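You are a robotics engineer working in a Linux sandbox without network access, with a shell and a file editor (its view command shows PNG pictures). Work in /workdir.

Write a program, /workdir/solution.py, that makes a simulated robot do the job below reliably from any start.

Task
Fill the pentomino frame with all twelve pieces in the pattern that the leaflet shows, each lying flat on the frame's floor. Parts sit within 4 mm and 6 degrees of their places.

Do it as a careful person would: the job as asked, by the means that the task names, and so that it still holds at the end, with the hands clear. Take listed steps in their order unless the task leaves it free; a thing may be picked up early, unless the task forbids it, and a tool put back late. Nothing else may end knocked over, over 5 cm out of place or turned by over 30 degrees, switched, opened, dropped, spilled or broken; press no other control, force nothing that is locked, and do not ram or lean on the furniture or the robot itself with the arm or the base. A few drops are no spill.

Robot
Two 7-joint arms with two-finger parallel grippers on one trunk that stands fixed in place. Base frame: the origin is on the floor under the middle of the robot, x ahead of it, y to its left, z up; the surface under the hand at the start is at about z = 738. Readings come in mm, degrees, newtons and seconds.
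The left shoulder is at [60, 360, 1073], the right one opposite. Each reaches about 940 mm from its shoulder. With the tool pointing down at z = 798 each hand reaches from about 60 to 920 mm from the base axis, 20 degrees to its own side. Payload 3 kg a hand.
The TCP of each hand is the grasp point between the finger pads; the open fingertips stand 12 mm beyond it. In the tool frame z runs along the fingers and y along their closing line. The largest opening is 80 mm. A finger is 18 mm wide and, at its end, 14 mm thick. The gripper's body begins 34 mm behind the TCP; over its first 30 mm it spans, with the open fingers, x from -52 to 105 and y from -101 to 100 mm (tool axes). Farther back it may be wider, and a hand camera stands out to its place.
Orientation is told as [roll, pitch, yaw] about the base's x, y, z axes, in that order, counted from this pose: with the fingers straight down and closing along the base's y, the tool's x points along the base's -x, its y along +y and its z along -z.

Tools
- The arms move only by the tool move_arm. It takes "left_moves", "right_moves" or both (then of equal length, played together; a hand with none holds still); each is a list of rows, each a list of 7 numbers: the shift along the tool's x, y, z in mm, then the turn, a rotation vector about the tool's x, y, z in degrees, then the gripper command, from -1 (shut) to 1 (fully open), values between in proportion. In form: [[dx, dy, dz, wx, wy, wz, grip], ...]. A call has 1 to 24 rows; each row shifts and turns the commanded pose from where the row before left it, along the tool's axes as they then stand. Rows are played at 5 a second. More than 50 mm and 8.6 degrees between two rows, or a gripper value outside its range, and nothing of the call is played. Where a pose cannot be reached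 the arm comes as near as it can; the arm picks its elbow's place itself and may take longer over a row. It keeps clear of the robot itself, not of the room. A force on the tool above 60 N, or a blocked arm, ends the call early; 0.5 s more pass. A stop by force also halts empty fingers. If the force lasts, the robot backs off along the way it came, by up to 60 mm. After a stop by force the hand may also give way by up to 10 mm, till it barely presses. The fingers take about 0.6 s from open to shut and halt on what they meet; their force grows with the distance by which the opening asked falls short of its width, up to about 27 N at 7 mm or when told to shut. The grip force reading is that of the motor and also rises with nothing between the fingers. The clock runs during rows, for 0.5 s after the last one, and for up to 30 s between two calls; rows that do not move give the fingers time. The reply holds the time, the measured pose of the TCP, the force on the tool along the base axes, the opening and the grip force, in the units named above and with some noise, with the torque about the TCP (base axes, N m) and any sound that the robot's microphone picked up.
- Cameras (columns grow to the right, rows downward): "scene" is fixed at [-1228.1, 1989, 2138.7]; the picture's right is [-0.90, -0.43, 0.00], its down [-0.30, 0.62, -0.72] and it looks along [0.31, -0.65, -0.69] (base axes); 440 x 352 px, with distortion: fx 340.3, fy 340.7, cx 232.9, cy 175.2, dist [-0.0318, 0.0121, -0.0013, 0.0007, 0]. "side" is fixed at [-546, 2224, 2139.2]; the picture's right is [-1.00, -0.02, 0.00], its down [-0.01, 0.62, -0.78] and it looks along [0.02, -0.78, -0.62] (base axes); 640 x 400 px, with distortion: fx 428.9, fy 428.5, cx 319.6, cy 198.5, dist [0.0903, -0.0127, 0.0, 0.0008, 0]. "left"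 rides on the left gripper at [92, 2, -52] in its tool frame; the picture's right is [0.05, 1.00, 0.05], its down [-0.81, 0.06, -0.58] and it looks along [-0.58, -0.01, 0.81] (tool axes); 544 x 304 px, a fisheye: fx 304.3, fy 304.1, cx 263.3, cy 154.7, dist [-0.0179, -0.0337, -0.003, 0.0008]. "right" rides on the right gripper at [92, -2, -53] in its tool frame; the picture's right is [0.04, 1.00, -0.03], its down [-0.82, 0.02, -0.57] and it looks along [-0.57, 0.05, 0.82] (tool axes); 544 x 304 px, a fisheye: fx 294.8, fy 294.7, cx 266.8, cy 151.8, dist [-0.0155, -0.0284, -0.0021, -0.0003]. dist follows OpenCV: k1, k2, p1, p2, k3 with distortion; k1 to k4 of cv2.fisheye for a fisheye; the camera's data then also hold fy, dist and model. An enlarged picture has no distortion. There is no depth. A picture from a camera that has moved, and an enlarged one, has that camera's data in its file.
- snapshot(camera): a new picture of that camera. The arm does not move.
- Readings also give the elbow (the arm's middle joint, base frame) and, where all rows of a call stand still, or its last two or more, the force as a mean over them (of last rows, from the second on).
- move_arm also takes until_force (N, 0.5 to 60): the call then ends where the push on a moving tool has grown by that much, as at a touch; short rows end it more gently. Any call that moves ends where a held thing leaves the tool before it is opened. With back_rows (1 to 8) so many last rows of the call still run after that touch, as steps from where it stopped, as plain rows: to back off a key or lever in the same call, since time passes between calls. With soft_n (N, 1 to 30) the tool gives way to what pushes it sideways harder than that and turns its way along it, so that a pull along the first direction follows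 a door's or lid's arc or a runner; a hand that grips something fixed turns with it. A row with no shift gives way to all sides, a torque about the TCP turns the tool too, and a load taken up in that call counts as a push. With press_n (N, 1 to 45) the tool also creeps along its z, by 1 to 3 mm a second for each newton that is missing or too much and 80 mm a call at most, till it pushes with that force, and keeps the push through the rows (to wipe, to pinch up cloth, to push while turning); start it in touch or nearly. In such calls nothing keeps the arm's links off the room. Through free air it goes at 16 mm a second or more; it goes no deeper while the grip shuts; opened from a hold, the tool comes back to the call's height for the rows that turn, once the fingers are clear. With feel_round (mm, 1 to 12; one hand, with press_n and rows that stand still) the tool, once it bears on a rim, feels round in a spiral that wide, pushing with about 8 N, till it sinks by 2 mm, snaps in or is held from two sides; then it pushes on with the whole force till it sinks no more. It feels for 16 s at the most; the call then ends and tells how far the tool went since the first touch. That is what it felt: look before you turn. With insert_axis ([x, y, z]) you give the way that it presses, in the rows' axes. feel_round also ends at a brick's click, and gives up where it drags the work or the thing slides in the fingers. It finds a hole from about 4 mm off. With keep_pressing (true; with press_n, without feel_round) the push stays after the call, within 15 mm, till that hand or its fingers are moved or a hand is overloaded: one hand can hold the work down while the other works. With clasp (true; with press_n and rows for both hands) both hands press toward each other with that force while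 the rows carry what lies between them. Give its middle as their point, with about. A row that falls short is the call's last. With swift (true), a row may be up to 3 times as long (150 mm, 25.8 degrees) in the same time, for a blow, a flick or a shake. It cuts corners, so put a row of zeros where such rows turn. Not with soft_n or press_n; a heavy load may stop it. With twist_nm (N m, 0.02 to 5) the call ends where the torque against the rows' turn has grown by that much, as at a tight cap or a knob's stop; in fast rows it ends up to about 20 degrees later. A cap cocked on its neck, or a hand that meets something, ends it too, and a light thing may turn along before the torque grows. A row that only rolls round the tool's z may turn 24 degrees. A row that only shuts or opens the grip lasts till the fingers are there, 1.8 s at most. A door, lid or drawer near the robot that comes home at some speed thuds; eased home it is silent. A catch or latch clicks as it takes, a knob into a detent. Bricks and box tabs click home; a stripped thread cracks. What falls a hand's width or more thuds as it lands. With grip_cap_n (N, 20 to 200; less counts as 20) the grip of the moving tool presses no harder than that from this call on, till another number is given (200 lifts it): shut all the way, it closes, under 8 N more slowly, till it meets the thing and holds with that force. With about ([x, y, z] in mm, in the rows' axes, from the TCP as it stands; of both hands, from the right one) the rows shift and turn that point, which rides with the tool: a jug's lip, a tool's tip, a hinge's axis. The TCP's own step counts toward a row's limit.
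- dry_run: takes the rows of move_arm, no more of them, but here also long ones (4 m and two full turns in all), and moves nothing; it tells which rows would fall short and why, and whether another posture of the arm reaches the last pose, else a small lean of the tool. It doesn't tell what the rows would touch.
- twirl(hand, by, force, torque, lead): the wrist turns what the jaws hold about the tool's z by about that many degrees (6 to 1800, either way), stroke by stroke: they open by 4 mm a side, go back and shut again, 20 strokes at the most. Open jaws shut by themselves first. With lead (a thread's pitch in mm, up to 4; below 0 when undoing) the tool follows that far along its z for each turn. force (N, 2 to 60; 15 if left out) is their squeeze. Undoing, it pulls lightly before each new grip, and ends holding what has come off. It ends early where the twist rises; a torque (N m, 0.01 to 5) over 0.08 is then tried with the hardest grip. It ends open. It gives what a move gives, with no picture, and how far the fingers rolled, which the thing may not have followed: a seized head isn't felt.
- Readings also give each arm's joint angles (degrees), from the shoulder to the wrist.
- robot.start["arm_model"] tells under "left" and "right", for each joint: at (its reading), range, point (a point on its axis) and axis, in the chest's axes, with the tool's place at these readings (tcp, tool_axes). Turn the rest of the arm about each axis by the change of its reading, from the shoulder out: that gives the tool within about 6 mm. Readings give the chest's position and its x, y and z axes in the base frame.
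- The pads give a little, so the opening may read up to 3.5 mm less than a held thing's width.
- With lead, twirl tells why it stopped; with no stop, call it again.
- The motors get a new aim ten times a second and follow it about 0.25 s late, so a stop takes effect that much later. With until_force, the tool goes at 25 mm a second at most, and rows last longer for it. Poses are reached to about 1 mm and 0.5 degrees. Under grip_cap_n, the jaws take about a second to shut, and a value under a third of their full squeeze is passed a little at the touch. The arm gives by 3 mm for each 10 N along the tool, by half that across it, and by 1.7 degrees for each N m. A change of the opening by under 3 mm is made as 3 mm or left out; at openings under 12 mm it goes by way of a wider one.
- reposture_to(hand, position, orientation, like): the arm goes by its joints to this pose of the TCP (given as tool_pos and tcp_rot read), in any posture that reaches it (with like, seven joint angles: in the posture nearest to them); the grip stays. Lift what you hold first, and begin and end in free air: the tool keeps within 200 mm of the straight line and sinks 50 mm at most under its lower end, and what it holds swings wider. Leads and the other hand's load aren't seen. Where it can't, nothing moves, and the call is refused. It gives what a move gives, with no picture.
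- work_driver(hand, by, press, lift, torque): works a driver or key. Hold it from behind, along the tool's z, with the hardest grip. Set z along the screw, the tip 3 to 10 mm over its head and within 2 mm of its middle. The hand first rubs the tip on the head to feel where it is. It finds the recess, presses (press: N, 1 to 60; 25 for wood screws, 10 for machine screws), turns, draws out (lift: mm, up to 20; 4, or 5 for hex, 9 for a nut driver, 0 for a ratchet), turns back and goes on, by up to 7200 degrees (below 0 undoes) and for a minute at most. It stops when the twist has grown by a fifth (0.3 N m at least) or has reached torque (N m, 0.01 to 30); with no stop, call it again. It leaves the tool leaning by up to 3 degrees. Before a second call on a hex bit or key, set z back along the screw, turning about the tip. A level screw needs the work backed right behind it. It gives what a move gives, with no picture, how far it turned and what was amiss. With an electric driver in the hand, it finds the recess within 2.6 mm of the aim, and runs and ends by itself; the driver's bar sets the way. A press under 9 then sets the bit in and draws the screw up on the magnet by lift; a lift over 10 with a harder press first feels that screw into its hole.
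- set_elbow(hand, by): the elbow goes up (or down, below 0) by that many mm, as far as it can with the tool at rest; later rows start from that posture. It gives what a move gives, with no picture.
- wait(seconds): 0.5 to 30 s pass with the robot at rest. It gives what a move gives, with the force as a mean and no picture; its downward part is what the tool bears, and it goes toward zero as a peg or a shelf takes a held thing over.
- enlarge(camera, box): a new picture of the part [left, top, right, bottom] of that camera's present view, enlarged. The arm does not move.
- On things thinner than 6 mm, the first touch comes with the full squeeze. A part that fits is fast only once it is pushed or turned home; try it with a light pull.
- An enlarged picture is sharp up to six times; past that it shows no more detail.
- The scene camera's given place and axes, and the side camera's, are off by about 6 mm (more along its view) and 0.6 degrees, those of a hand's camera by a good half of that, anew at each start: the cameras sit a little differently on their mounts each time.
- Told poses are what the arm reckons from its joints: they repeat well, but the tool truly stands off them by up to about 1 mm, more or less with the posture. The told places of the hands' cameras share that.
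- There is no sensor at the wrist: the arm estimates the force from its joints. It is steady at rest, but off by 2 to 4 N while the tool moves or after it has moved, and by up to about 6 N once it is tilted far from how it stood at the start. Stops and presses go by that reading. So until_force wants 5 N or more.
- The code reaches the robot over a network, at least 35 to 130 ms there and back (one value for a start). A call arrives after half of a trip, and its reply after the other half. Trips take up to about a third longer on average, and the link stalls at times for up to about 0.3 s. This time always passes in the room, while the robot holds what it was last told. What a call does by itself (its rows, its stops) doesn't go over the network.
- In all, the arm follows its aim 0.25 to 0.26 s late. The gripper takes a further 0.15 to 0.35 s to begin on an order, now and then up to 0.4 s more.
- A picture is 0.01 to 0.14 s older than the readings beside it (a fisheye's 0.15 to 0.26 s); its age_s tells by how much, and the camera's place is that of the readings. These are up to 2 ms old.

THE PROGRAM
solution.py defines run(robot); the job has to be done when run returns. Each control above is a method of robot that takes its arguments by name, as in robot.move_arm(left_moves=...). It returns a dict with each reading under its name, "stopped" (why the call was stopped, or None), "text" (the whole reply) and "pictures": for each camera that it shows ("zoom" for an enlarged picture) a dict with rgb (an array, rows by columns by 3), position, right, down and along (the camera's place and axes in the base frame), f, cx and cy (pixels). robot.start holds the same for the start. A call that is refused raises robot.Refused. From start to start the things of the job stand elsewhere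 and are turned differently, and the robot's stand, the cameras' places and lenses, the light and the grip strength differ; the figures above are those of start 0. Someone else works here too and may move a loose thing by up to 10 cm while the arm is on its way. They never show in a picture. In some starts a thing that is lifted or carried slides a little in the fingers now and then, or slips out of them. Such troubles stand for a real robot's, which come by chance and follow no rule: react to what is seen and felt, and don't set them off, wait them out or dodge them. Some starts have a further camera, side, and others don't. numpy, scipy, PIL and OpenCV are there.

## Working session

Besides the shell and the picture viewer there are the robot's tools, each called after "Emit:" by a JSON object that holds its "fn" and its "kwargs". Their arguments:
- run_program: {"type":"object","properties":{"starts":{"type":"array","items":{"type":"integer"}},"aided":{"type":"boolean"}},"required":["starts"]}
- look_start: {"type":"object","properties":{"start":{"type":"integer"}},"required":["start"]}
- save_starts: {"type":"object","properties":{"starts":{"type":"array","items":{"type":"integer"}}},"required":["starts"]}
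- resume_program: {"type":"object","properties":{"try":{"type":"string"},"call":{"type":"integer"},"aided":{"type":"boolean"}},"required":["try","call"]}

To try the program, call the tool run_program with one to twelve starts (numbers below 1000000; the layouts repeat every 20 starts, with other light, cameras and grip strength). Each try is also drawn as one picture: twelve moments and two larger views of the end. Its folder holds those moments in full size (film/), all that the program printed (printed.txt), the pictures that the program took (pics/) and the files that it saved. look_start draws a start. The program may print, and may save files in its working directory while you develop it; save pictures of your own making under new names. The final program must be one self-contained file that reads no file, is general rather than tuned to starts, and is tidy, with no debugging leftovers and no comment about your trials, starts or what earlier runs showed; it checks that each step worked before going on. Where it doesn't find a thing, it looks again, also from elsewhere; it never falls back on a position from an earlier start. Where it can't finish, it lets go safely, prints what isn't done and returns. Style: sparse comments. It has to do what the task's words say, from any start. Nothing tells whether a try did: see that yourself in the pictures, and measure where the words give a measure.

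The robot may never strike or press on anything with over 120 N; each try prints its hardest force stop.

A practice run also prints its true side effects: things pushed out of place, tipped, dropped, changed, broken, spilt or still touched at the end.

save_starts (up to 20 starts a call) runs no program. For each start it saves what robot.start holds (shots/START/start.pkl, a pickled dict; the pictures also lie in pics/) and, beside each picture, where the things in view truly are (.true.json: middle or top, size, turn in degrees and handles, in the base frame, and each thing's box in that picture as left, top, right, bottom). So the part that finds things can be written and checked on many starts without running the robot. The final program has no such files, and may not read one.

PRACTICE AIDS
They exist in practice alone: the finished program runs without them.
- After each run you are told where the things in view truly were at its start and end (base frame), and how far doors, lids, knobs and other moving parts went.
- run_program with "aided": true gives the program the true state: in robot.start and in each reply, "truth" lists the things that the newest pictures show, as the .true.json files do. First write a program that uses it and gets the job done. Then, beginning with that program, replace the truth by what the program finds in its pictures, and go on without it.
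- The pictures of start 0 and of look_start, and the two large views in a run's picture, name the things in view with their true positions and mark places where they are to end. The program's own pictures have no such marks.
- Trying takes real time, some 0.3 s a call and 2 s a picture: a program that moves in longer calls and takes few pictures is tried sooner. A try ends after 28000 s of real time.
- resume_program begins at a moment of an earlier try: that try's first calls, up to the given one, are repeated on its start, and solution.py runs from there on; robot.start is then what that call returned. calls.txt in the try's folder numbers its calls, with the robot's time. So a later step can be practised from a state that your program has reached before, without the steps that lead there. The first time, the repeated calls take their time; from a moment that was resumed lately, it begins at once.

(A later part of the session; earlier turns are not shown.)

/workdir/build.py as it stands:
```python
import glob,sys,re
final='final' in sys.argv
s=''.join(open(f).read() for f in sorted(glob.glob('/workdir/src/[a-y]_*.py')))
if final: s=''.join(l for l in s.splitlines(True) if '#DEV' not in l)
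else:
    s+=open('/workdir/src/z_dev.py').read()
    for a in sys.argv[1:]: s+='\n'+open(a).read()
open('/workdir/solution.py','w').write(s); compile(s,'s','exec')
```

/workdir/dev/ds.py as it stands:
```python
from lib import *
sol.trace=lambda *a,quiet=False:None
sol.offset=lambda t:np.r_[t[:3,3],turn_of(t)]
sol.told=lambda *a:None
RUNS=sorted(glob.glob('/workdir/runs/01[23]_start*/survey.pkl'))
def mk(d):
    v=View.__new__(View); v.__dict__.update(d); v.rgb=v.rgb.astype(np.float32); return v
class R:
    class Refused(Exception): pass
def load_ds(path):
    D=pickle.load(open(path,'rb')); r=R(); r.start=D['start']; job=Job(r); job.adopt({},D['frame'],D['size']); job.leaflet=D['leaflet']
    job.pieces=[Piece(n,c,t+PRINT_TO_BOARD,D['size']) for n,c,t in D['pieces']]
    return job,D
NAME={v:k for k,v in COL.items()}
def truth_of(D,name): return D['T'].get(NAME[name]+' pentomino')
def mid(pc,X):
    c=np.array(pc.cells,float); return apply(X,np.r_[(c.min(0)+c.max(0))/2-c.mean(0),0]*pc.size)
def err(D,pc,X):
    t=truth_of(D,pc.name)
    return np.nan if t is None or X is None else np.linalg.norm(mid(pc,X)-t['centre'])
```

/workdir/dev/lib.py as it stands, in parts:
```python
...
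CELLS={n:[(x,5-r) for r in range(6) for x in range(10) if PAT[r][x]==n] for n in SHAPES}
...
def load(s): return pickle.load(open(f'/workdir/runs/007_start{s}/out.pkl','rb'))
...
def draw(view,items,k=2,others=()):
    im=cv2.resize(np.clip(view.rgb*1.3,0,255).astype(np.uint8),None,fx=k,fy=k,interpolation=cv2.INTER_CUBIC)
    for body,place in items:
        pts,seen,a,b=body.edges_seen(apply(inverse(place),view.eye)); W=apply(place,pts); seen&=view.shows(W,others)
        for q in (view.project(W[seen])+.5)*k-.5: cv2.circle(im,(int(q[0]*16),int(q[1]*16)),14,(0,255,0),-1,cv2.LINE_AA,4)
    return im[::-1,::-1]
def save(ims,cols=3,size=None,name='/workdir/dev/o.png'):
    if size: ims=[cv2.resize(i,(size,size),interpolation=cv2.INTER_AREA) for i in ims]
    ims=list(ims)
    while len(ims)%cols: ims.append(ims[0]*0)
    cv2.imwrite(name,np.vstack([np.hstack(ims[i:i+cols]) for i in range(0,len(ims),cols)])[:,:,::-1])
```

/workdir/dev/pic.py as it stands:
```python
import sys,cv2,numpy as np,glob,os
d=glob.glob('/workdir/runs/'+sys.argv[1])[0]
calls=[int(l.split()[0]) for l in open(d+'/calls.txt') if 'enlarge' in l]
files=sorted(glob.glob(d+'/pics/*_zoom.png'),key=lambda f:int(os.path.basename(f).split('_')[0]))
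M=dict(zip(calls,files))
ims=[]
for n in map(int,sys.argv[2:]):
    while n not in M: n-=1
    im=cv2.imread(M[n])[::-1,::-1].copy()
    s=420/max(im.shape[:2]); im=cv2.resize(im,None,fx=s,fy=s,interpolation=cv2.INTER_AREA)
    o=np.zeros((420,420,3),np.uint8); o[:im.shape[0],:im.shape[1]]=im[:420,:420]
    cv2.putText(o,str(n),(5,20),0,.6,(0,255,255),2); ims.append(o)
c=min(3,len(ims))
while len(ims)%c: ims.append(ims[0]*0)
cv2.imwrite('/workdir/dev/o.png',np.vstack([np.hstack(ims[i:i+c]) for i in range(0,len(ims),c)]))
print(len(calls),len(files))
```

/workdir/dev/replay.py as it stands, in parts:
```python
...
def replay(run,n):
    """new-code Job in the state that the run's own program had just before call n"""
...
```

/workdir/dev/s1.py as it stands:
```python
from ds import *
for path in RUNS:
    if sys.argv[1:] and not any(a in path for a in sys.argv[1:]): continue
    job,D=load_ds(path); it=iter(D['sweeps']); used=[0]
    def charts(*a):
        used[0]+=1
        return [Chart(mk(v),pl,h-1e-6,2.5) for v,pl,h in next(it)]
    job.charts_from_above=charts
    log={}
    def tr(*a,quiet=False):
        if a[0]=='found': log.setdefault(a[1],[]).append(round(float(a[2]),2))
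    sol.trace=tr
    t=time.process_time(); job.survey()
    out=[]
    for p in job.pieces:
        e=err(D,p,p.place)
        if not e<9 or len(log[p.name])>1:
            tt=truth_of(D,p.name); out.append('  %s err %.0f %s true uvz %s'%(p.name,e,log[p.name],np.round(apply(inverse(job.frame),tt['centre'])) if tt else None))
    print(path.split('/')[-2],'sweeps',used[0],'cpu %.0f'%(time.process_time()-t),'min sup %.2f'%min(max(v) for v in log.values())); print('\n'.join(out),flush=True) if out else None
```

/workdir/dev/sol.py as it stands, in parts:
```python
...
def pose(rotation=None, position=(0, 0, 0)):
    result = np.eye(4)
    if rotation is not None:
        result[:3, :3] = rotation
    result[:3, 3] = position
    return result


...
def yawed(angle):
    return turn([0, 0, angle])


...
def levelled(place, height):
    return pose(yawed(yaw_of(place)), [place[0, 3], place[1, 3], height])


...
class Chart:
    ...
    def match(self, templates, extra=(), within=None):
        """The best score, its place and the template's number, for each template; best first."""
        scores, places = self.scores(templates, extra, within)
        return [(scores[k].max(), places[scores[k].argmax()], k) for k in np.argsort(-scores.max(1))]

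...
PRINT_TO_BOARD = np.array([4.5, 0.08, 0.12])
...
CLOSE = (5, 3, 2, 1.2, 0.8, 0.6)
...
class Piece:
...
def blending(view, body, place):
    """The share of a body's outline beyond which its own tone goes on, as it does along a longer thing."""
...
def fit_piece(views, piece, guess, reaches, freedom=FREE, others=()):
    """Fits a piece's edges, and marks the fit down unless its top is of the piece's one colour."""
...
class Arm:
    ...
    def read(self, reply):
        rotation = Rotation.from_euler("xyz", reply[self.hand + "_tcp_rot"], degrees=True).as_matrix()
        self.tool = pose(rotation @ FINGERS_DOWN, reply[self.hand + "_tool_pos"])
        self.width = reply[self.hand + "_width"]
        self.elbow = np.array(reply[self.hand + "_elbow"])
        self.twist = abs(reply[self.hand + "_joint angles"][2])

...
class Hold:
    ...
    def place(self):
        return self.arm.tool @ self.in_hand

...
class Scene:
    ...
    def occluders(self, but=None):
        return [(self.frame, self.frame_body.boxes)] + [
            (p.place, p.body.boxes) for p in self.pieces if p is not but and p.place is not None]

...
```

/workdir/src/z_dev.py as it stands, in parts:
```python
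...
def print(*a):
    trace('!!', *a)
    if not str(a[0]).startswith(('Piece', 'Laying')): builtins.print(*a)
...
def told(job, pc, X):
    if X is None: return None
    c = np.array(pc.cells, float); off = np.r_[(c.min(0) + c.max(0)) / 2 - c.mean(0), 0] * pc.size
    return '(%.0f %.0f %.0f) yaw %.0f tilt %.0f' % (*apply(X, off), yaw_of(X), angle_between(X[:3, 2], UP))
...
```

```bash
cd /workdir; cp -r src /tmp/src_013; python3 build.py final; ls runs/013_start3014; cat dev/res.py; for d in runs/013_*; do echo "== $d"; grep -E "!!|   >|lay |push|CRASH|end:" $d/log.txt | cut -c1-170; done
```

```text
calls.txt
film
film.png
log.txt
pics
printed.txt
rec.pkl
seated.pkl
solution.py
import sys,glob,re,pickle,numpy as np
for d in sorted(glob.glob('/workdir/runs/%s_*'%sys.argv[1])):
    L=open(d+'/log.txt').read().splitlines()
    extra=''
    if len(sys.argv)<3:
        st,C=pickle.load(open(d+'/rec.pkl','rb')); R=[r for _,_,r in C if 'left_elbow' in r]
        extra='elbow %.0f %.0f'%(max(r['left_elbow'][1] for r in R),min(r['right_elbow'][1] for r in R))
        extra+=' '+' '.join('%s %d'%(k,sum(l.split()[1:2]==[k] for l in L)) for k in ('entry','hover','lay','push','elbow','untwist'))
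        extra+=' '+' '.join(l for l in R[-1]['text'].split('\n') if 'so far' in l)
    print('==',d.split('/')[-1],re.sub(r'\.\d+','',L[-1]),extra); k=0
    for l in L:
        if re.search(sys.argv[2] if len(sys.argv)>2 else '!! (?!All)|CRASH|Error|leant|limit',l):
            k+=1
            if k<12 or len(sys.argv)>2: print('  ',l[:150])
== runs/013_start1002
59 lay (589 -217 768) yaw 173 tilt 1 lean 2.00
118 lay (596 -222 768) yaw 83 tilt 0 lean 10.00
158 !! Piece U: it is not under the fingers
239 lay (574 -203 768) yaw 23 tilt 0 lean 44.00
380 !! Piece P: it caught on an edge
381 lay (599 149 768) yaw 83 tilt 0 lean 6.00
498 push left [875.40 23.95 782.65] [-37.00 -64.09 0.00] lean 36.00
510 push right [864.72 -69.44 782.62] [-71.48 -19.15 0.00] lean 36.00
553    > stopped in row 4 (right hand): the held thing left the tool; the commanded pose is now the measured one
553 !! Piece Y: stopped in row 4 (right hand): the held thing left the tool; the commanded pose is now the measured one
620 !! All twelve pieces are in place.
620 end: real 870.02 cpu 73.79 sim 921.70
== runs/013_start3003
155 push right [612.23 -113.60 798.08] [1.14 7.76 0.00] lean 0.00
306 lay (593 101 772) yaw 82 tilt 0 lean 10.00
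346 push right [611.05 -206.62 798.08] [9.17 -1.11 0.00] lean 0.00
389 lay (599 101 772) yaw -7 tilt 0 lean 10.00
510 !! All twelve pieces are in place.
510 end: real 677.87 cpu 46.72 sim 703.50
== runs/013_start3006
54 !! Piece L: it is not under the fingers
235    > stopped in row 8 (right hand): the held thing left the tool; the commanded pose is now the measured one
235 !! Piece T: stopped in row 8 (right hand): the held thing left the tool; the commanded pose is now the measured one
501 !! All twelve pieces are in place.
501 end: real 743.35 cpu 48.01 sim 730.30
== runs/013_start3007
476 !! All twelve pieces are in place.
476 end: real 608.36 cpu 38.11 sim 658.90
== runs/013_start3008
349    > stopped in row 4 (right hand): the held thing left the tool; the commanded pose is now the measured one
349 !! Piece V: stopped in row 4 (right hand): the held thing left the tool; the commanded pose is now the measured one
508 !! All twelve pieces are in place.
508 end: real 822.77 cpu 63.40 sim 736.10
== runs/013_start3009
112 lay (607 77 757) yaw 82 tilt 0 lean 2.00
299    > stopped in row 9 (right hand): the held thing left the tool; the commanded pose is now the measured one
299 !! Piece Z: stopped in row 9 (right hand): the held thing left the tool; the commanded pose is now the measured one
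356    > stopped in row 11 (right hand): the held thing left the tool; the commanded pose is now the measured one
356 !! Piece P: stopped in row 11 (right hand): the held thing left the tool; the commanded pose is now the measured one
403 push right [663.94 -227.65 782.72] [1.31 8.39 0.00] lean 0.00
420 lay (631 64 757) yaw 81 tilt 0 lean 10.00
456 push right [561.62 -183.56 782.72] [10.34 -1.67 0.00] lean 0.00
575 !! All twelve pieces are in place.
575 end: real 841.08 cpu 50.18 sim 803.20
== runs/013_start3010
273 !! Piece Z: it is not under the fingers
487 !! All twelve pieces are in place.
487 end: real 638.50 cpu 38.18 sim 683.30
== runs/013_start3014
127 !! Piece U: it is not under the fingers
150    > stopped in row 1 (left hand): the force on the tool passed its limit at 60 N (the readings are from after the stop); the commanded pose is now the measured one
210    > stopped in row 3 (right hand): the held thing left the tool; the commanded pose is now the measured one
210 !! Piece F: stopped in row 3 (right hand): the held thing left the tool; the commanded pose is now the measured one
312 lay (612 99 771) yaw 172 tilt 0 lean 20.00
514 !! All twelve pieces are in place.
514 end: real 717.64 cpu 51.24 sim 698.60
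== runs/013_start3016
335 lay (583 194 757) yaw -2 tilt 0 lean 20.00
481 !! All twelve pieces are in place.
481 end: real 629.66 cpu 38.60 sim 652.10
== runs/013_start3019
157 lay (588 -135 767) yaw 27 tilt 0 lean 32.00
434 lay (586 -135 768) yaw -153 tilt 1 lean 2.00
451 lay (586 -135 767) yaw -153 tilt 1 lean 4.00
544 !! All twelve pieces are in place.
544 end: real 797.04 cpu 68.94 sim 853.60
```

View /workdir/runs/013_start3014/film.png

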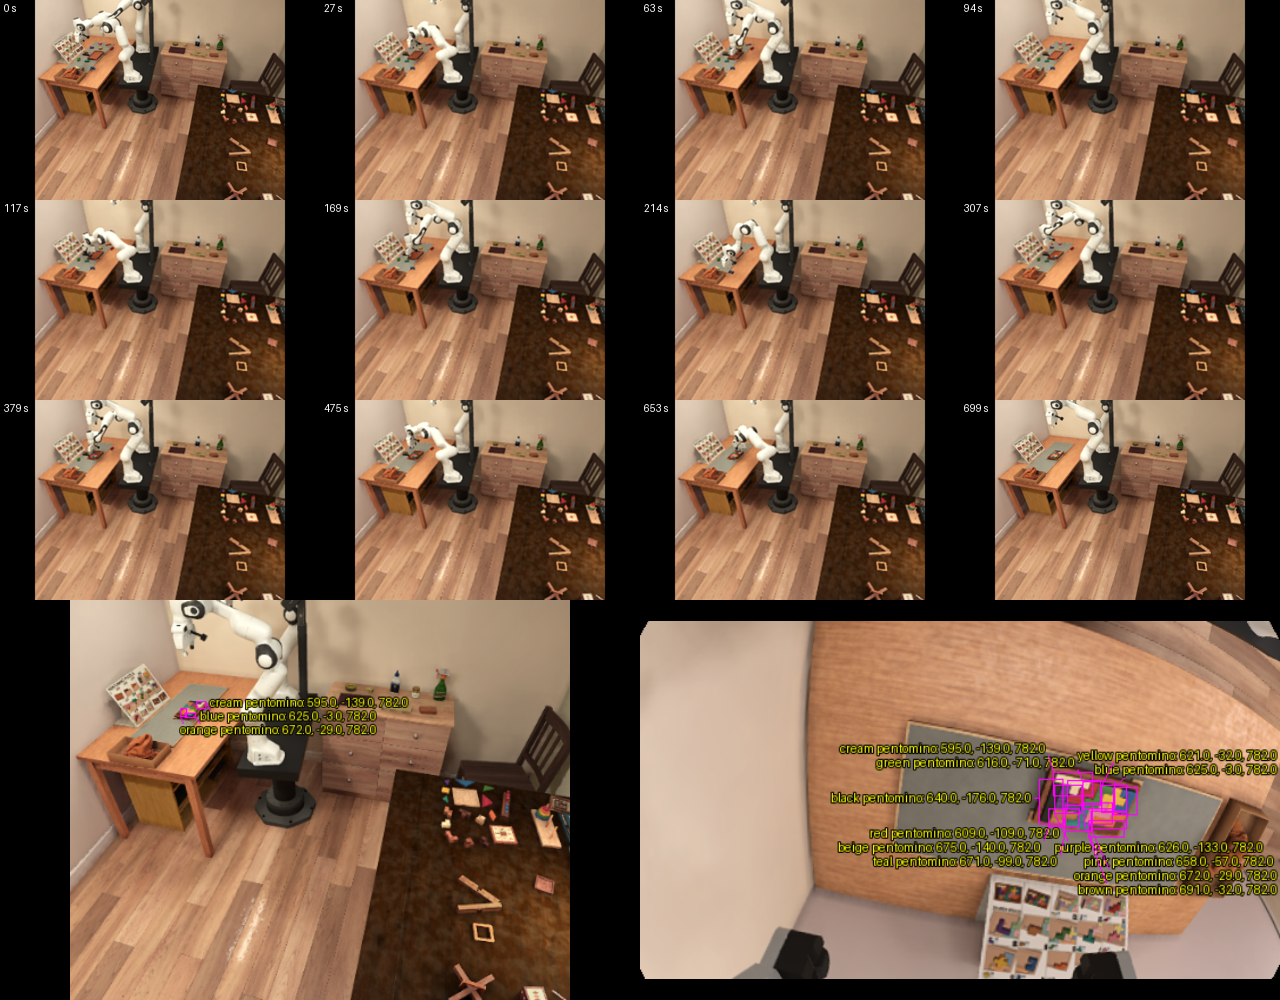

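```bash
cd /workdir/dev && awk '$1>=136 && $1<=162' ../runs/013_start3014/log.txt | cut -c1-150; python3 - <<'EOF'
import pickle,numpy as np
st,C=pickle.load(open('/workdir/runs/013_start3014/rec.pkl','rb'))
for k in range(146,154):
    n,a,r=C[k-1]
    if n=='move_arm': m=np.array(a['left_moves']); print(k,len(m),m.sum(0)[:6].round(2),a.get('until_force'),r['t'],r['left_tool_pos'],r['left_force'],r['left_width'],(r['stopped'] or '')[:60])
EOF
echo; awk '$1>=120 && $1<=165' ../runs/013_start3003/log.txt | cut -c1-150; echo;  awk '$1>=322 && $1<=356' ../runs/013_start3003/log.txt | cut -c1-150
```

```text
141 found U 0.98 (558 309 762) yaw 69 tilt 10
141 found X 0.98 (644 -296 778) yaw -22 tilt 16
141 found F 0.92 (707 -447 771) yaw -79 tilt 2
141 found T 0.90 (708 64 771) yaw 5 tilt 0
141 found Z 0.95 (837 49 771) yaw -130 tilt 0
141 found P 0.99 (814 -150 771) yaw -35 tilt 0
141 found V 0.99 (787 -319 771) yaw 19 tilt 0
141 found W 0.92 (477 -329 757) yaw -145 tilt 0
141 found I 0.95 (786 -84 771) yaw -99 tilt 0
141 found Y 0.98 (771 261 771) yaw -33 tilt 0
144 close U left 1.00 (560 309 757) yaw 70 tilt 0 blend 0.00
147 above 0.99 91.00 [-0.31 0.02 0.20 -0.38 0.03 0.03]
150    > stopped in row 1 (left hand): the force on the tool passed its limit at 60 N (the readings are from after the stop); the commanded pose is no
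150 pick U left -1.44 w 39.24 lean 0.00
152 held 0.99 67.75 [0.59 0.01 -0.51 0.46 -0.08 -0.03] swing -0.14
152 entry [0.17 -2.25 -0.01] [1.00 1.00] [0.00 0.00] yaw 179.97
154 elbow left [316.00 305.10 1268.90] [283.10 251.00 1284.90] 27.93 [-126.33 -263.90 -40.07 0.02 -1.94 160.59]
156 held 0.98 67.75 [0.20 0.00 -0.07 0.19 -0.04 0.13] swing -0.05
157 hover 0.98 154.83 [-0.01 0.56 0.43 0.01 0.01 -0.05]
158 lineup 0 room 2.32 gap 1.76 [0.30 0.59 0.14] depth 5.08
159 lower 12.96 [0.10 0.57 0.51 0.14]
161 lower 5 [-0.47 0.32 -0.00 0.13]
146 10 [ 3.000e-02  3.000e-02  3.997e+01  3.000e-02  2.000e-02 -2.000e-02] 10 219.1 [575.8, 303.7, 795.1] [-1.8, 0.9, 0.4] 55.5 
148 5 [-8.000e-02 -1.000e-01  2.205e+01  3.000e-02  0.000e+00 -2.000e-02] 10 220.7 [576.2, 303.0, 774.9] [-1.4, 0.9, 1.7] 55.5 
149 1 [0. 0. 0. 0. 0. 0.] None 222.4 [576.1, 303.8, 775.1] [-1.2, -0.1, 3.0] 37.8 
150 1 [0. 0. 0. 0. 0. 0.] None 223.0 [576.1, 304.3, 774.4] [-1.1, 0.0, -0.3] 37.8 stopped in row 1 (left hand): the force on the tool passed i
151 3 [  0.     0.31 -25.     0.     0.     0.  ] None 224.1 [576.3, 304.4, 799.7] [-2.6, -0.8, 0.3] 37.8 
153 24 [-2.0154e+02  4.3380e+01 -3.6030e+01  2.0000e-02 -7.6000e-01  1.6062e+02] None 229.7 [603.8, 12.9, 836.6] [-2.2, 0.2, 0.3] 37.8 

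123 reg 0.94 [-0.01 -0.28 0.14 0.05 0.03 -0.05]
123   seat L 0.98 [1.27 0.76 0.23]
123   seat N 0.96 [0.91 1.31 0.16]
127 close U right 0.95 (765 -268 772) yaw -7 tilt 0 blend 0.00
129 above 0.95 94.50 [-0.19 0.03 -0.02 -0.09 0.03 0.04]
132 pick U right -1.18 w 58.78 lean 0.00
134 held 0.94 78.50 [-0.31 0.00 -0.76 0.21 0.15 -0.19] swing 0.29
134 entry [-0.05 -0.81 0.00] [1.00 1.00] [0.00 0.00] yaw 89.81
136 held 0.93 78.50 [0.01 -0.02 -0.03 -0.05 0.02 -0.01] swing 0.05
137 hover 0.97 154.18 [-0.26 0.07 0.21 0.01 -0.00 -0.31]
138 lineup 0 room 2.67 gap 2.39 [-0.12 0.23 0.29] depth 6.88
139 lower 12.90 [0.47 0.19 -0.03 0.29]
141 lower 8.48 [0.40 0.66 0.19 -0.21]
143 held 0.94 78.50 [0.08 -0.06 -0.01 -0.15 0.01 -0.06] swing 0.05
143 home [-0.43 0.39 7.87 0.09 -0.08 -0.15]
148 touch 0.63
152 reg 0.99 [-0.20 0.09 -0.17 -0.06 0.00 0.00]
152   seat U 0.93 [3.28 1.15 -0.79]
153 elbow right [264.90 -225.00 1288.00] [271.20 -244.00 1294.10] 48.62 [0.29 0.33 0.24 -0.13 -0.17 -0.14]
155 push right [612.23 -113.60 798.08] [1.14 7.76 0.00] lean 0.00
161 reg 0.99 [-0.26 0.37 -0.41 -0.05 0.01 0.01]
161   seat N 0.94 [0.01 0.71 -0.93]
161   seat U 0.94 [-0.25 0.38 1.19]
163 close X right 0.99 (647 -379 772) yaw -122 tilt 0 blend 0.00
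165 above 0.99 99.50 [0.48 -0.06 0.36 0.09 -0.14 0.07]

322 held 0.97 66.25 [0.86 -0.07 -0.47 0.02 0.14 0.12] swing 0.26
322 entry [1.74 -1.17 0.02] [-0.00 -1.00] [0.00 0.00] yaw 180.12
324 elbow right [310.10 -436.20 1269.00] [290.00 -351.00 1304.20] -57.76 [-72.08 -280.61 -25.68 -0.09 0.06 -165.63]
326 held 0.92 66.25 [0.84 -0.02 -0.73 0.10 -2.13 0.10] swing -2.13
327 hover 0.95 251.90 [-0.34 -0.16 -0.02 0.02 -0.01 -0.09]
328 lineup 0 room 2.28 gap 1.78 [-0.61 -0.05 -0.18] depth 7.60
329 lower 12.90 [-0.81 -0.07 -0.15 -0.18]
331 lower 9.20 [0.21 0.03 -0.37 -0.27]
333 held 0.98 45.25 [-0.25 -0.02 0.59 0.01 1.78 0.06] swing 1.78
333 home [-0.42 0.58 7.58 1.68 0.04 -0.22]
338 touch 0.13
340 elbow right [296.00 -368.00 1299.00] [288.90 -338.00 1304.10] -36.10 [-0.28 0.38 -0.00 0.10 -0.11 0.02]
344 reg 0.99 [-0.05 0.16 -0.09 -0.04 -0.01 0.06]
344   seat P 0.95 [-0.29 -4.89 0.66]
346 push right [611.05 -206.62 798.08] [9.17 -1.11 0.00] lean 0.00
352 reg 0.98 [-0.16 0.26 -0.10 -0.06 0.01 -0.01]
352   seat P 0.98 [-0.12 0.80 0.32]
354 close V right 0.95 (790 -354 773) yaw -98 tilt 1 blend 0.00
356 above 0.95 93.00 [0.32 -0.10 -0.67 0.23 -0.05 -0.03]
```

```bash
cd /workdir/dev && awk '$1>=383 && $1<=412' ../runs/013_start3009/log.txt | cut -c1-150; echo;  awk '$1>=434 && $1<=466' ../runs/013_start3009/log.txt | cut -c1-150; echo;  awk '$1>=420 && $1<=470' ../runs/013_start3019/log.txt | cut -c1-150
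```

```text
385 held 0.97 64.50 [0.09 0.11 -0.22 0.16 0.23 0.07] swing 0.51
386 hover 0.96 256.55 [-0.09 0.28 -0.00 -0.00 0.00 -0.01]
387 lineup 0 room 2.36 gap 1.94 [-0.39 0.43 0.35] depth 6.27
388 lower 12.79 [-0.48 0.32 -0.05 0.35]
390 lower 7.87 [-0.04 0.13 -0.04 -0.14]
392 held 0.96 63.50 [0.13 0.03 -0.11 0.03 0.14 0.01] swing 0.28
392 home [0.05 -0.33 6.83 0.07 -0.03 -0.16]
397 touch 0.29
401 reg 0.98 [0.34 0.44 -0.37 -0.05 0.00 -0.07]
401   seat Z 0.93 [-1.95 0.91 -0.18]
401   seat P 0.97 [4.13 0.70 -0.31]
403 push right [663.94 -227.65 782.72] [1.31 8.39 0.00] lean 0.00
407 elbow right [317.30 -383.10 1273.00] [313.00 -360.00 1279.90] -55.80 [0.26 0.17 0.11 0.00 0.04 -0.23]
410 reg 0.99 [0.14 0.31 -0.59 -0.05 -0.02 0.03]
410   seat P 0.94 [0.35 0.82 0.25]

435 elbow right [306.90 -377.00 1286.10] [292.00 -324.00 1300.10] -41.23 [-46.83 -227.03 -23.40 -0.24 0.37 -171.99]
437 held 0.95 74.50 [-0.03 -0.07 0.05 -0.06 -0.03 -0.04] swing -0.04
438 hover 0.90 315.82 [-0.09 0.04 -0.37 0.02 -0.02 -0.05]
439 lineup 0 room 2.23 gap 1.90 [-0.33 0.34 -0.01] depth 6.14
440 lower 12.79 [-0.32 0.24 -0.22 -0.01]
442 lower 7.74 [-0.51 0.32 -0.28 -0.02]
444 held 0.98 47.50 [0.77 0.09 -0.38 0.13 -0.01 0.05] swing -0.02
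444 home [0.94 1.11 6.93 0.16 0.22 -0.07]
449 touch -0.01
454 reg 0.99 [-0.26 0.47 0.63 -0.04 0.01 -0.02]
454   seat V 0.94 [-0.84 -6.04 -0.64]
456 push right [561.62 -183.56 782.72] [10.34 -1.67 0.00] lean 0.00
462 reg 0.98 [0.13 0.23 -0.57 -0.08 0.01 -0.04]
462   seat V 0.94 [-1.13 -0.10 0.39]
465 close W left 0.96 (819 237 756) yaw -60 tilt 0 blend 0.00

422 reg 0.98 [-0.09 0.46 0.08 0.02 0.08 -0.01]
422   seat Z 0.90 [-0.63 0.65 0.37]
422   seat V 0.94 [0.99 0.63 0.36]
422   seat W 0.89 [1.71 0.06 1.69]
425 close I left 0.93 (824 90 764) yaw 24 tilt 2 blend 0.00
427 above 0.97 58.50 [-0.39 -0.40 1.43 0.86 0.00 0.27]
430 pick I left -0.82 w 18.22 lean 1.73
432 held 0.99 19.75 [-0.07 -0.15 -3.21 -0.04 1.22 0.17] swing 1.22
432 entry [2.96 -0.11 0.03] [-1.00 -1.00] [0.00 0.00] yaw 0.17
434 held 0.96 19.75 [0.31 0.09 -0.28 -0.03 -0.08 0.07] swing -0.65
434 lay (586 -135 768) yaw -153 tilt 1 lean 2.00
442 close I right 0.75 (586 -132 763) yaw -153 tilt 4 blend 0.04
444 above 0.94 85.50 [0.70 0.33 1.60 1.11 0.11 -0.32]
447 pick I right -0.82 w 18.22 lean 4.47
449 held 0.92 57.50 [0.21 -0.25 -4.64 0.31 3.80 -0.04] swing 3.80
449 entry [2.96 -0.11 0.03] [-1.00 -1.00] [0.00 0.00] yaw -0.04
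451 held 0.96 58.50 [-0.02 -0.06 -0.22 0.19 -0.42 0.10] swing -0.55
451 lay (586 -135 767) yaw -153 tilt 1 lean 4.00
452 elbow right [264.20 -184.00 1258.10] [280.00 -211.20 1263.00] 27.83 [-0.94 -0.02 -0.06 0.03 0.23 -0.04]
457 elbow right [240.10 -206.90 1298.10] [252.90 -232.10 1303.00] 39.62 [0.20 0.05 0.20 0.03 -0.22 0.06]
460 close I right 0.85 (585 -134 767) yaw -153 tilt 0 blend 0.00
461 elbow right [275.80 -354.00 1318.10] [269.00 -334.90 1323.00] -56.44 [0.46 0.09 0.01 0.10 0.00 0.12]
463 above 0.92 85.50 [-0.57 -0.47 -0.72 -0.89 0.08 -0.04]
466 pick I right -1.22 w 18.22 lean 0.00
468 held 0.99 57.50 [0.24 -0.27 -0.16 0.19 -0.49 0.23] swing -0.60
468 entry [2.96 -0.11 0.03] [-1.00 -1.00] [0.00 0.00] yaw 0.23
470 held 0.98 57.50 [-0.13 0.02 0.15 0.17 -0.13 -0.02] swing -0.17
```

```bash
cd /workdir/dev && cat > s7.py <<'EOF'
from replay import *
job,view,C=replay('013_start3019',442); v=view(442); pc=[p for p in job.pieces if p.name=='I'][0]
pickle.dump(([view(425),view(442),view(460)],pc,job.frame),open('i19.pkl','wb'))
ims=[]
for k in (442,460):
    v=view(k); others=job.occluders(pc)
    f=fit_piece([v],pc,pc.place,CLOSE,others=others); g=fit_piece([v],pc,levelled(pc.place,job.frame[2,3]+pc.size/2),CLOSE,(5,5,.15,.01,.01,10),others)
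    for x in (f,g): print(k,x.support,blending(v,pc.body,x.place,others),sol.told(job,pc,x.place)); ims.append(draw(v,[(pc.body,x.place)]))
    ims.append(draw(v,[]))
save(ims,3,420)
EOF
export OMP_NUM_THREADS=1; python3 s7.py
```

```text
Traceback (most recent call last):
  File "/workdir/dev/s7.py", line 2, in <module>
    job,view,C=replay('013_start3019',442); v=view(442); pc=[p for p in job.pieces if p.name=='I'][0]
               ~~~~~~^^^^^^^^^^^^^^^^^^^^^
  File "/workdir/dev/replay.py", line 18, in replay
    try: j.prepare(); j.fill()
                      ~~~~~~^^
  File "/workdir/runs/013_start3019/solution.py", line 1895, in fill
    self.work_on(waiting[0])
    ~~~~~~~~~~~~^^^^^^^^^^^^
  File "/workdir/runs/013_start3019/solution.py", line 1872, in work_on
    self.inspect(self.nearer_first(self.frame[:3, 3])[0])
    ~~~~~~~~~~~~^^^^^^^^^^^^^^^^^^^^^^^^^^^^^^^^^^^^^^^^^
  File "/workdir/runs/013_start3019/solution.py", line 1429, in inspect
    views = self.frame_views(arm) if self.seated() else []
            ~~~~~~~~~~~~~~~~^^^^^
  File "/workdir/runs/013_start3019/solution.py", line 1386, in frame_views
    if not self.face(arm, self.at(0, 0, 1.4 * self.size), distance, [self.ahead() + yaw], (15, 8, 0, -10)):
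           ~~~~~~~~~^^^^^^^^^^^^^^^^^^^^^^^^^^^^^^^^^^^^^^^^^^^^^^^^^^^^^^^^^^^^^^^^^^^^^^^^^^^^^^^^^^^^^^
  File "/workdir/runs/013_start3019/solution.py", line 1201, in face
    self.travel(arm, tool, rest=2)
    ~~~~~~~~~~~^^^^^^^^^^^^^^^^^^^
  File "/workdir/runs/013_start3019/solution.py", line 1186, in travel
    stopped = arm.move(*self.route(arm, over), **options)
  File "/workdir/runs/013_start3019/solution.py", line 922, in move
    reply = self.robot.move_arm(**{self.hand + "_moves": rows[first:last]}, **options)
  File "/workdir/dev/replay.py", line 15, in f
    assert C[R.k][0]==name,(R.k,name); R.k+=1; return C[R.k-1][2]
           ^^^^^^^^^^^^^^^
AssertionError: (103, 'move_arm')
```

View /workdir/dev/o.png

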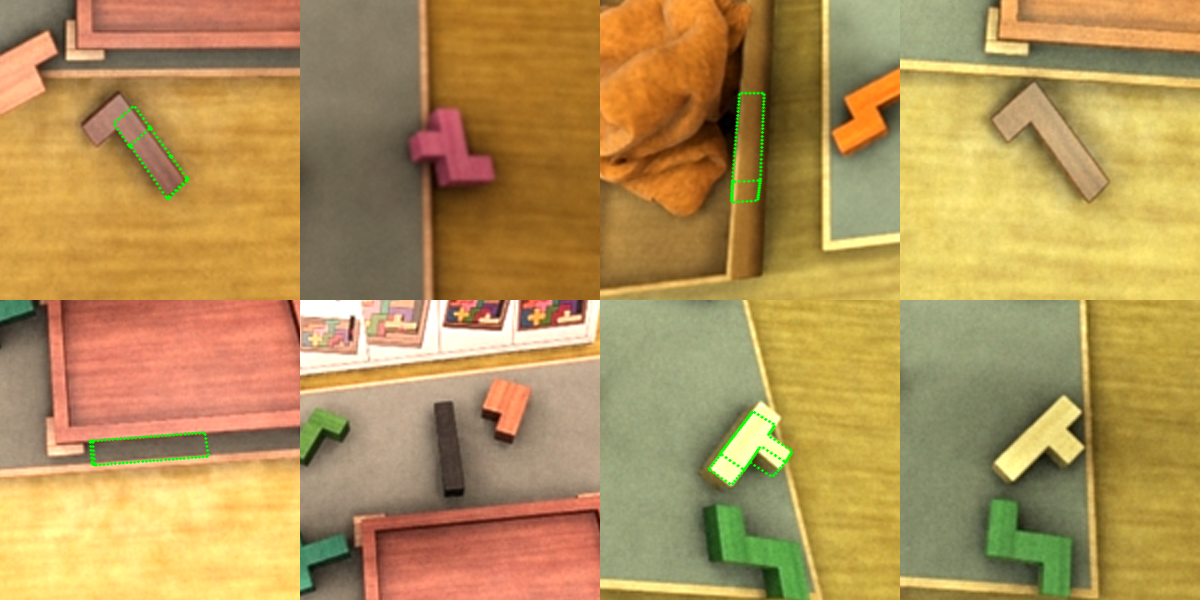

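```bash
cd /workdir/dev && cat > mkclose.py <<'EOF'
from replay import *
import re
out=[]
for d in sorted(glob.glob('/workdir/runs/013_*')):
    L=open(d+'/log.txt').read().splitlines(); n=[int(l.split()[0]) for l in L if ' order ' in l][0]
    job,view,C=replay(d.split('/')[-1],n+1)
    for l in L:
        m=re.match(r'(\d+) close (\w) \w+ ([\d.]+) \((\S+) (\S+) (\S+)\) yaw (\S+) tilt (\S+) blend (\S+)',l)
        if m:
            pc=[p for p in job.pieces if p.name==m[2]][0]; x=[float(v) for v in m.groups()[2:]]
            v=view(int(m[1])); v.rgb=v.rgb.astype(np.uint8)
            out.append(dict(run=d[-4:],k=int(m[1]),name=m[2],tone=pc.tone,view=v.__dict__,sup=x[0],centre=x[1:4],yaw=x[4],tilt=x[5],blend=x[6],frame=job.frame,size=job.size))
pickle.dump(out,open('close.pkl','wb'))
for o in out:
    if o['sup']<.88 or o['blend']>.005 or 0<o['tilt']<9: print(o['run'],o['k'],o['name'],o['sup'],o['tilt'],o['blend'],'z',round(o['centre'][2]-o['frame'][2,3]-o['size']/2,1))
print(len(out))
EOF
export OMP_NUM_THREADS=1; python3 mkclose.py; cat > s7.py <<'EOF'
from ds import *
ims=[]
for o in pickle.load(open('close.pkl','rb')):
    if (o['run'],o['k']) in (('3019',442),('3019',460)):
        v=mk(o['view']); pc=Piece('I',CELLS['I'],o['tone']+PRINT_TO_BOARD,o['size']); X=pose(yawed(o['yaw']),o['centre'])
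        f=fit_piece([v],pc,X,CLOSE); g=fit_piece([v],pc,levelled(X,o['frame'][2,3]+pc.size/2),CLOSE,(5,5,.15,.01,.01,10))
        for x in (f,g): print(o['k'],x.support,blending(v,pc.body,x.place,()),x.place[:3,3]); ims.append(draw(v,[(pc.body,x.place)]))
        ims.append(draw(v,[]))
save(ims,3,420)
EOF
python3 s7.py
```

```text
1002 50 L 0.85 3.0 0.0 z -15.7
1002 516 I 0.74 0.0 0.0 z 0.3
3003 49 L 0.78 0.0 0.02 z -13.7
3003 354 V 0.95 1.0 0.0 z 1.3
3003 427 I 0.89 6.0 0.01 z -0.7
3006 50 L 0.77 97.0 0.0 z -19.2
3007 47 L 0.9 27.0 0.01 z -7.3
3007 332 V 0.87 0.0 0.0 z -0.3
3007 421 Y 0.93 15.0 0.01 z -5.3
3014 433 I 0.76 0.0 0.03 z 0.1
3019 425 I 0.93 2.0 0.0 z -2.8
3019 442 I 0.75 4.0 0.04 z -3.8
3019 460 I 0.85 0.0 0.0 z 0.2
145
442 0.9335839341702866 0.03464573054086594 [ 585.85 -133.05  764.68]
442 0.8247650828957558 0.03882874761308942 [ 586.09 -133.88  766.81]
460 0.8456368709493567 0.00011036963024664493 [ 583.56 -132.94  764.4 ]
460 0.8539156514626963 0.00016173731446975754 [ 585.38 -133.82  766.75]
```

View /workdir/dev/o.png

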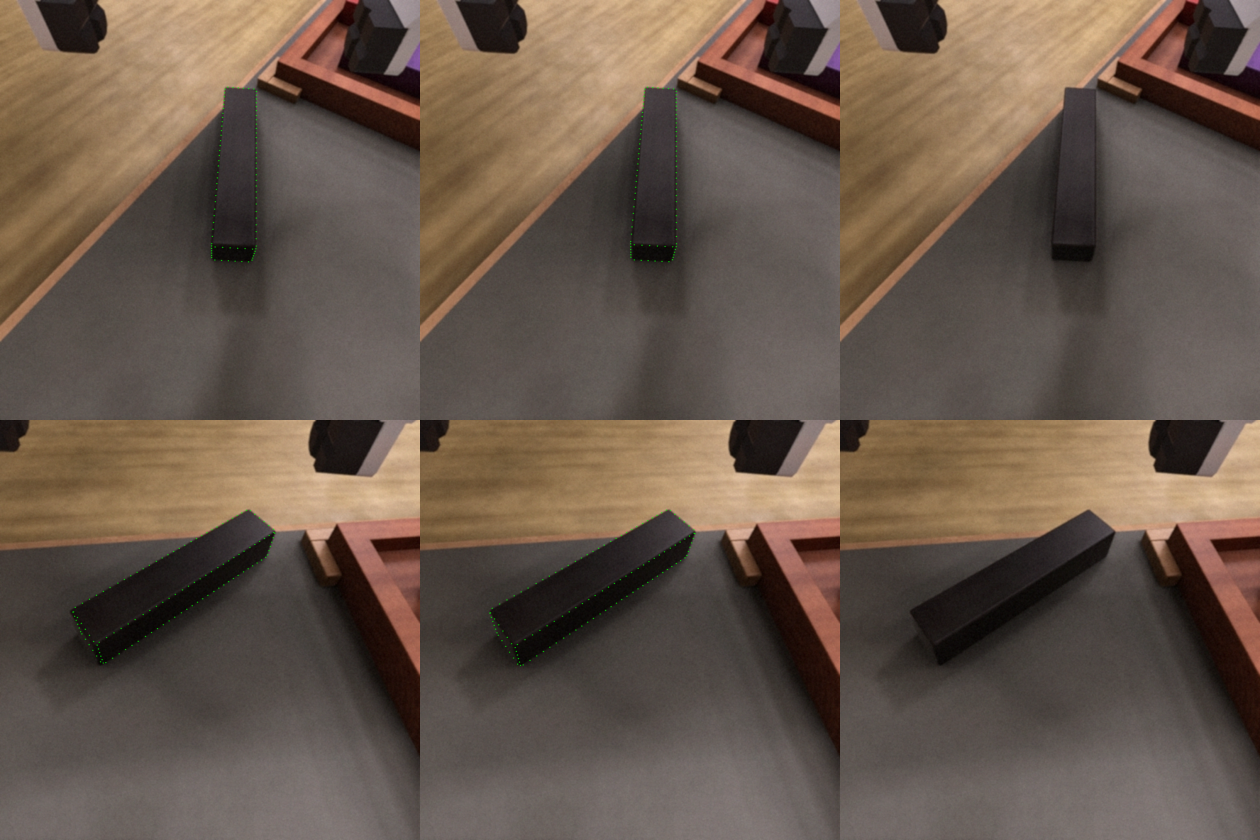

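```bash
cd /workdir/dev && awk '$1>=46 && $1<=70' ../runs/013_start3006/log.txt | grep -E " L |above" | cut -c1-150; cat > s7.py <<'EOF'
from ds import *
ims=[]
for o in pickle.load(open('close.pkl','rb')):
    if (o['run'],o['k']) in (('3006',50),('1002',50),('1002',516)):
        v=mk(o['view']); ims.append(draw(v,[]))
save(ims,3,380)
EOF
python3 s7.py
```

```text
47 found L 0.90 (682 233 771) yaw -92 tilt 0
50 close L left 0.77 (694 217 752) yaw -92 tilt 97 blend 0.00
54 above 0.25 60.00 [-0.69 0.92 0.34 0.02 0.07 -0.10]
64 found L 0.97 (674 172 771) yaw -92 tilt 0
67 close L left 0.95 (674 170 771) yaw -91 tilt 0 blend 0.00
69 above 0.99 87.00 [0.24 -0.39 -0.42 0.14 -0.17 0.07]
```

View /workdir/dev/o.png

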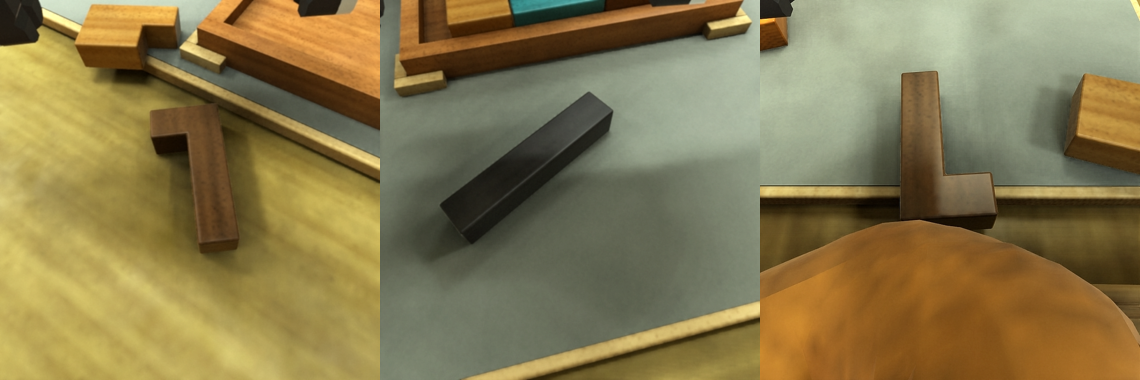

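```bash
cd /workdir/dev && python3 - <<'EOF'
from ds import *
for p in RUNS[:12:2]:
    job,D=load_ds(p); t=D['T']['orange t-shirt']; print({k:v for k,v in t.items() if k in('foot_top_z','size','top')},round(job.frame[2,3]),list(t))
st,C=pickle.load(open('/workdir/runs/013_start3006/rec.pkl','rb'))
for k in range(49,56):
    n,a,r=C[k-1]
    if n=='move_arm': print(k,a.get('until_force'),r['t'],r['left_tool_pos'],r['left_tcp_rot'],r['left_force'],r['left_width'],(r['stopped'] or '')[:60])
EOF
python3 pic.py 013_start3006 54
```

```text
{} 752 ['name', 'centre', 'corners', 'top_z', 'own_corners', 'lies_open', 'neck']
{} 757 ['name', 'centre', 'corners', 'top_z', 'own_corners', 'lies_open', 'neck']
{} 761 ['name', 'centre', 'corners', 'top_z', 'own_corners', 'lies_open', 'neck']
{} 756 ['name', 'centre', 'corners', 'top_z', 'own_corners', 'lies_open', 'neck']
{} 745 ['name', 'centre', 'corners', 'top_z', 'own_corners', 'lies_open', 'neck']
{} 747 ['name', 'centre', 'corners', 'top_z', 'own_corners', 'lies_open', 'neck']
49 None 96.8 [682.8, 227.0, 858.3] [0.0, -0.1, -92.3] [0.1, 0.2, -0.3] 79.4 
51 None 108.2 [680.0, 166.4, 863.4] [-11.6, 15.5, 68.3] [-1.0, -1.1, -0.8] 34.6 
52 None 110.0 [689.8, 249.2, 863.2] [-8.1, 19.6, 83.2] [0.1, -1.5, -0.9] 34.6 
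53 10 113.7 [689.1, 248.5, 803.0] [-8.1, 19.6, 83.2] [-1.2, -0.6, 1.1] 34.6 
55 None 116.7 [647.5, 168.7, 1064.2] [-1.9, 7.2, 14.6] [-0.9, 0.9, -1.4] 80.2 
155 155
```

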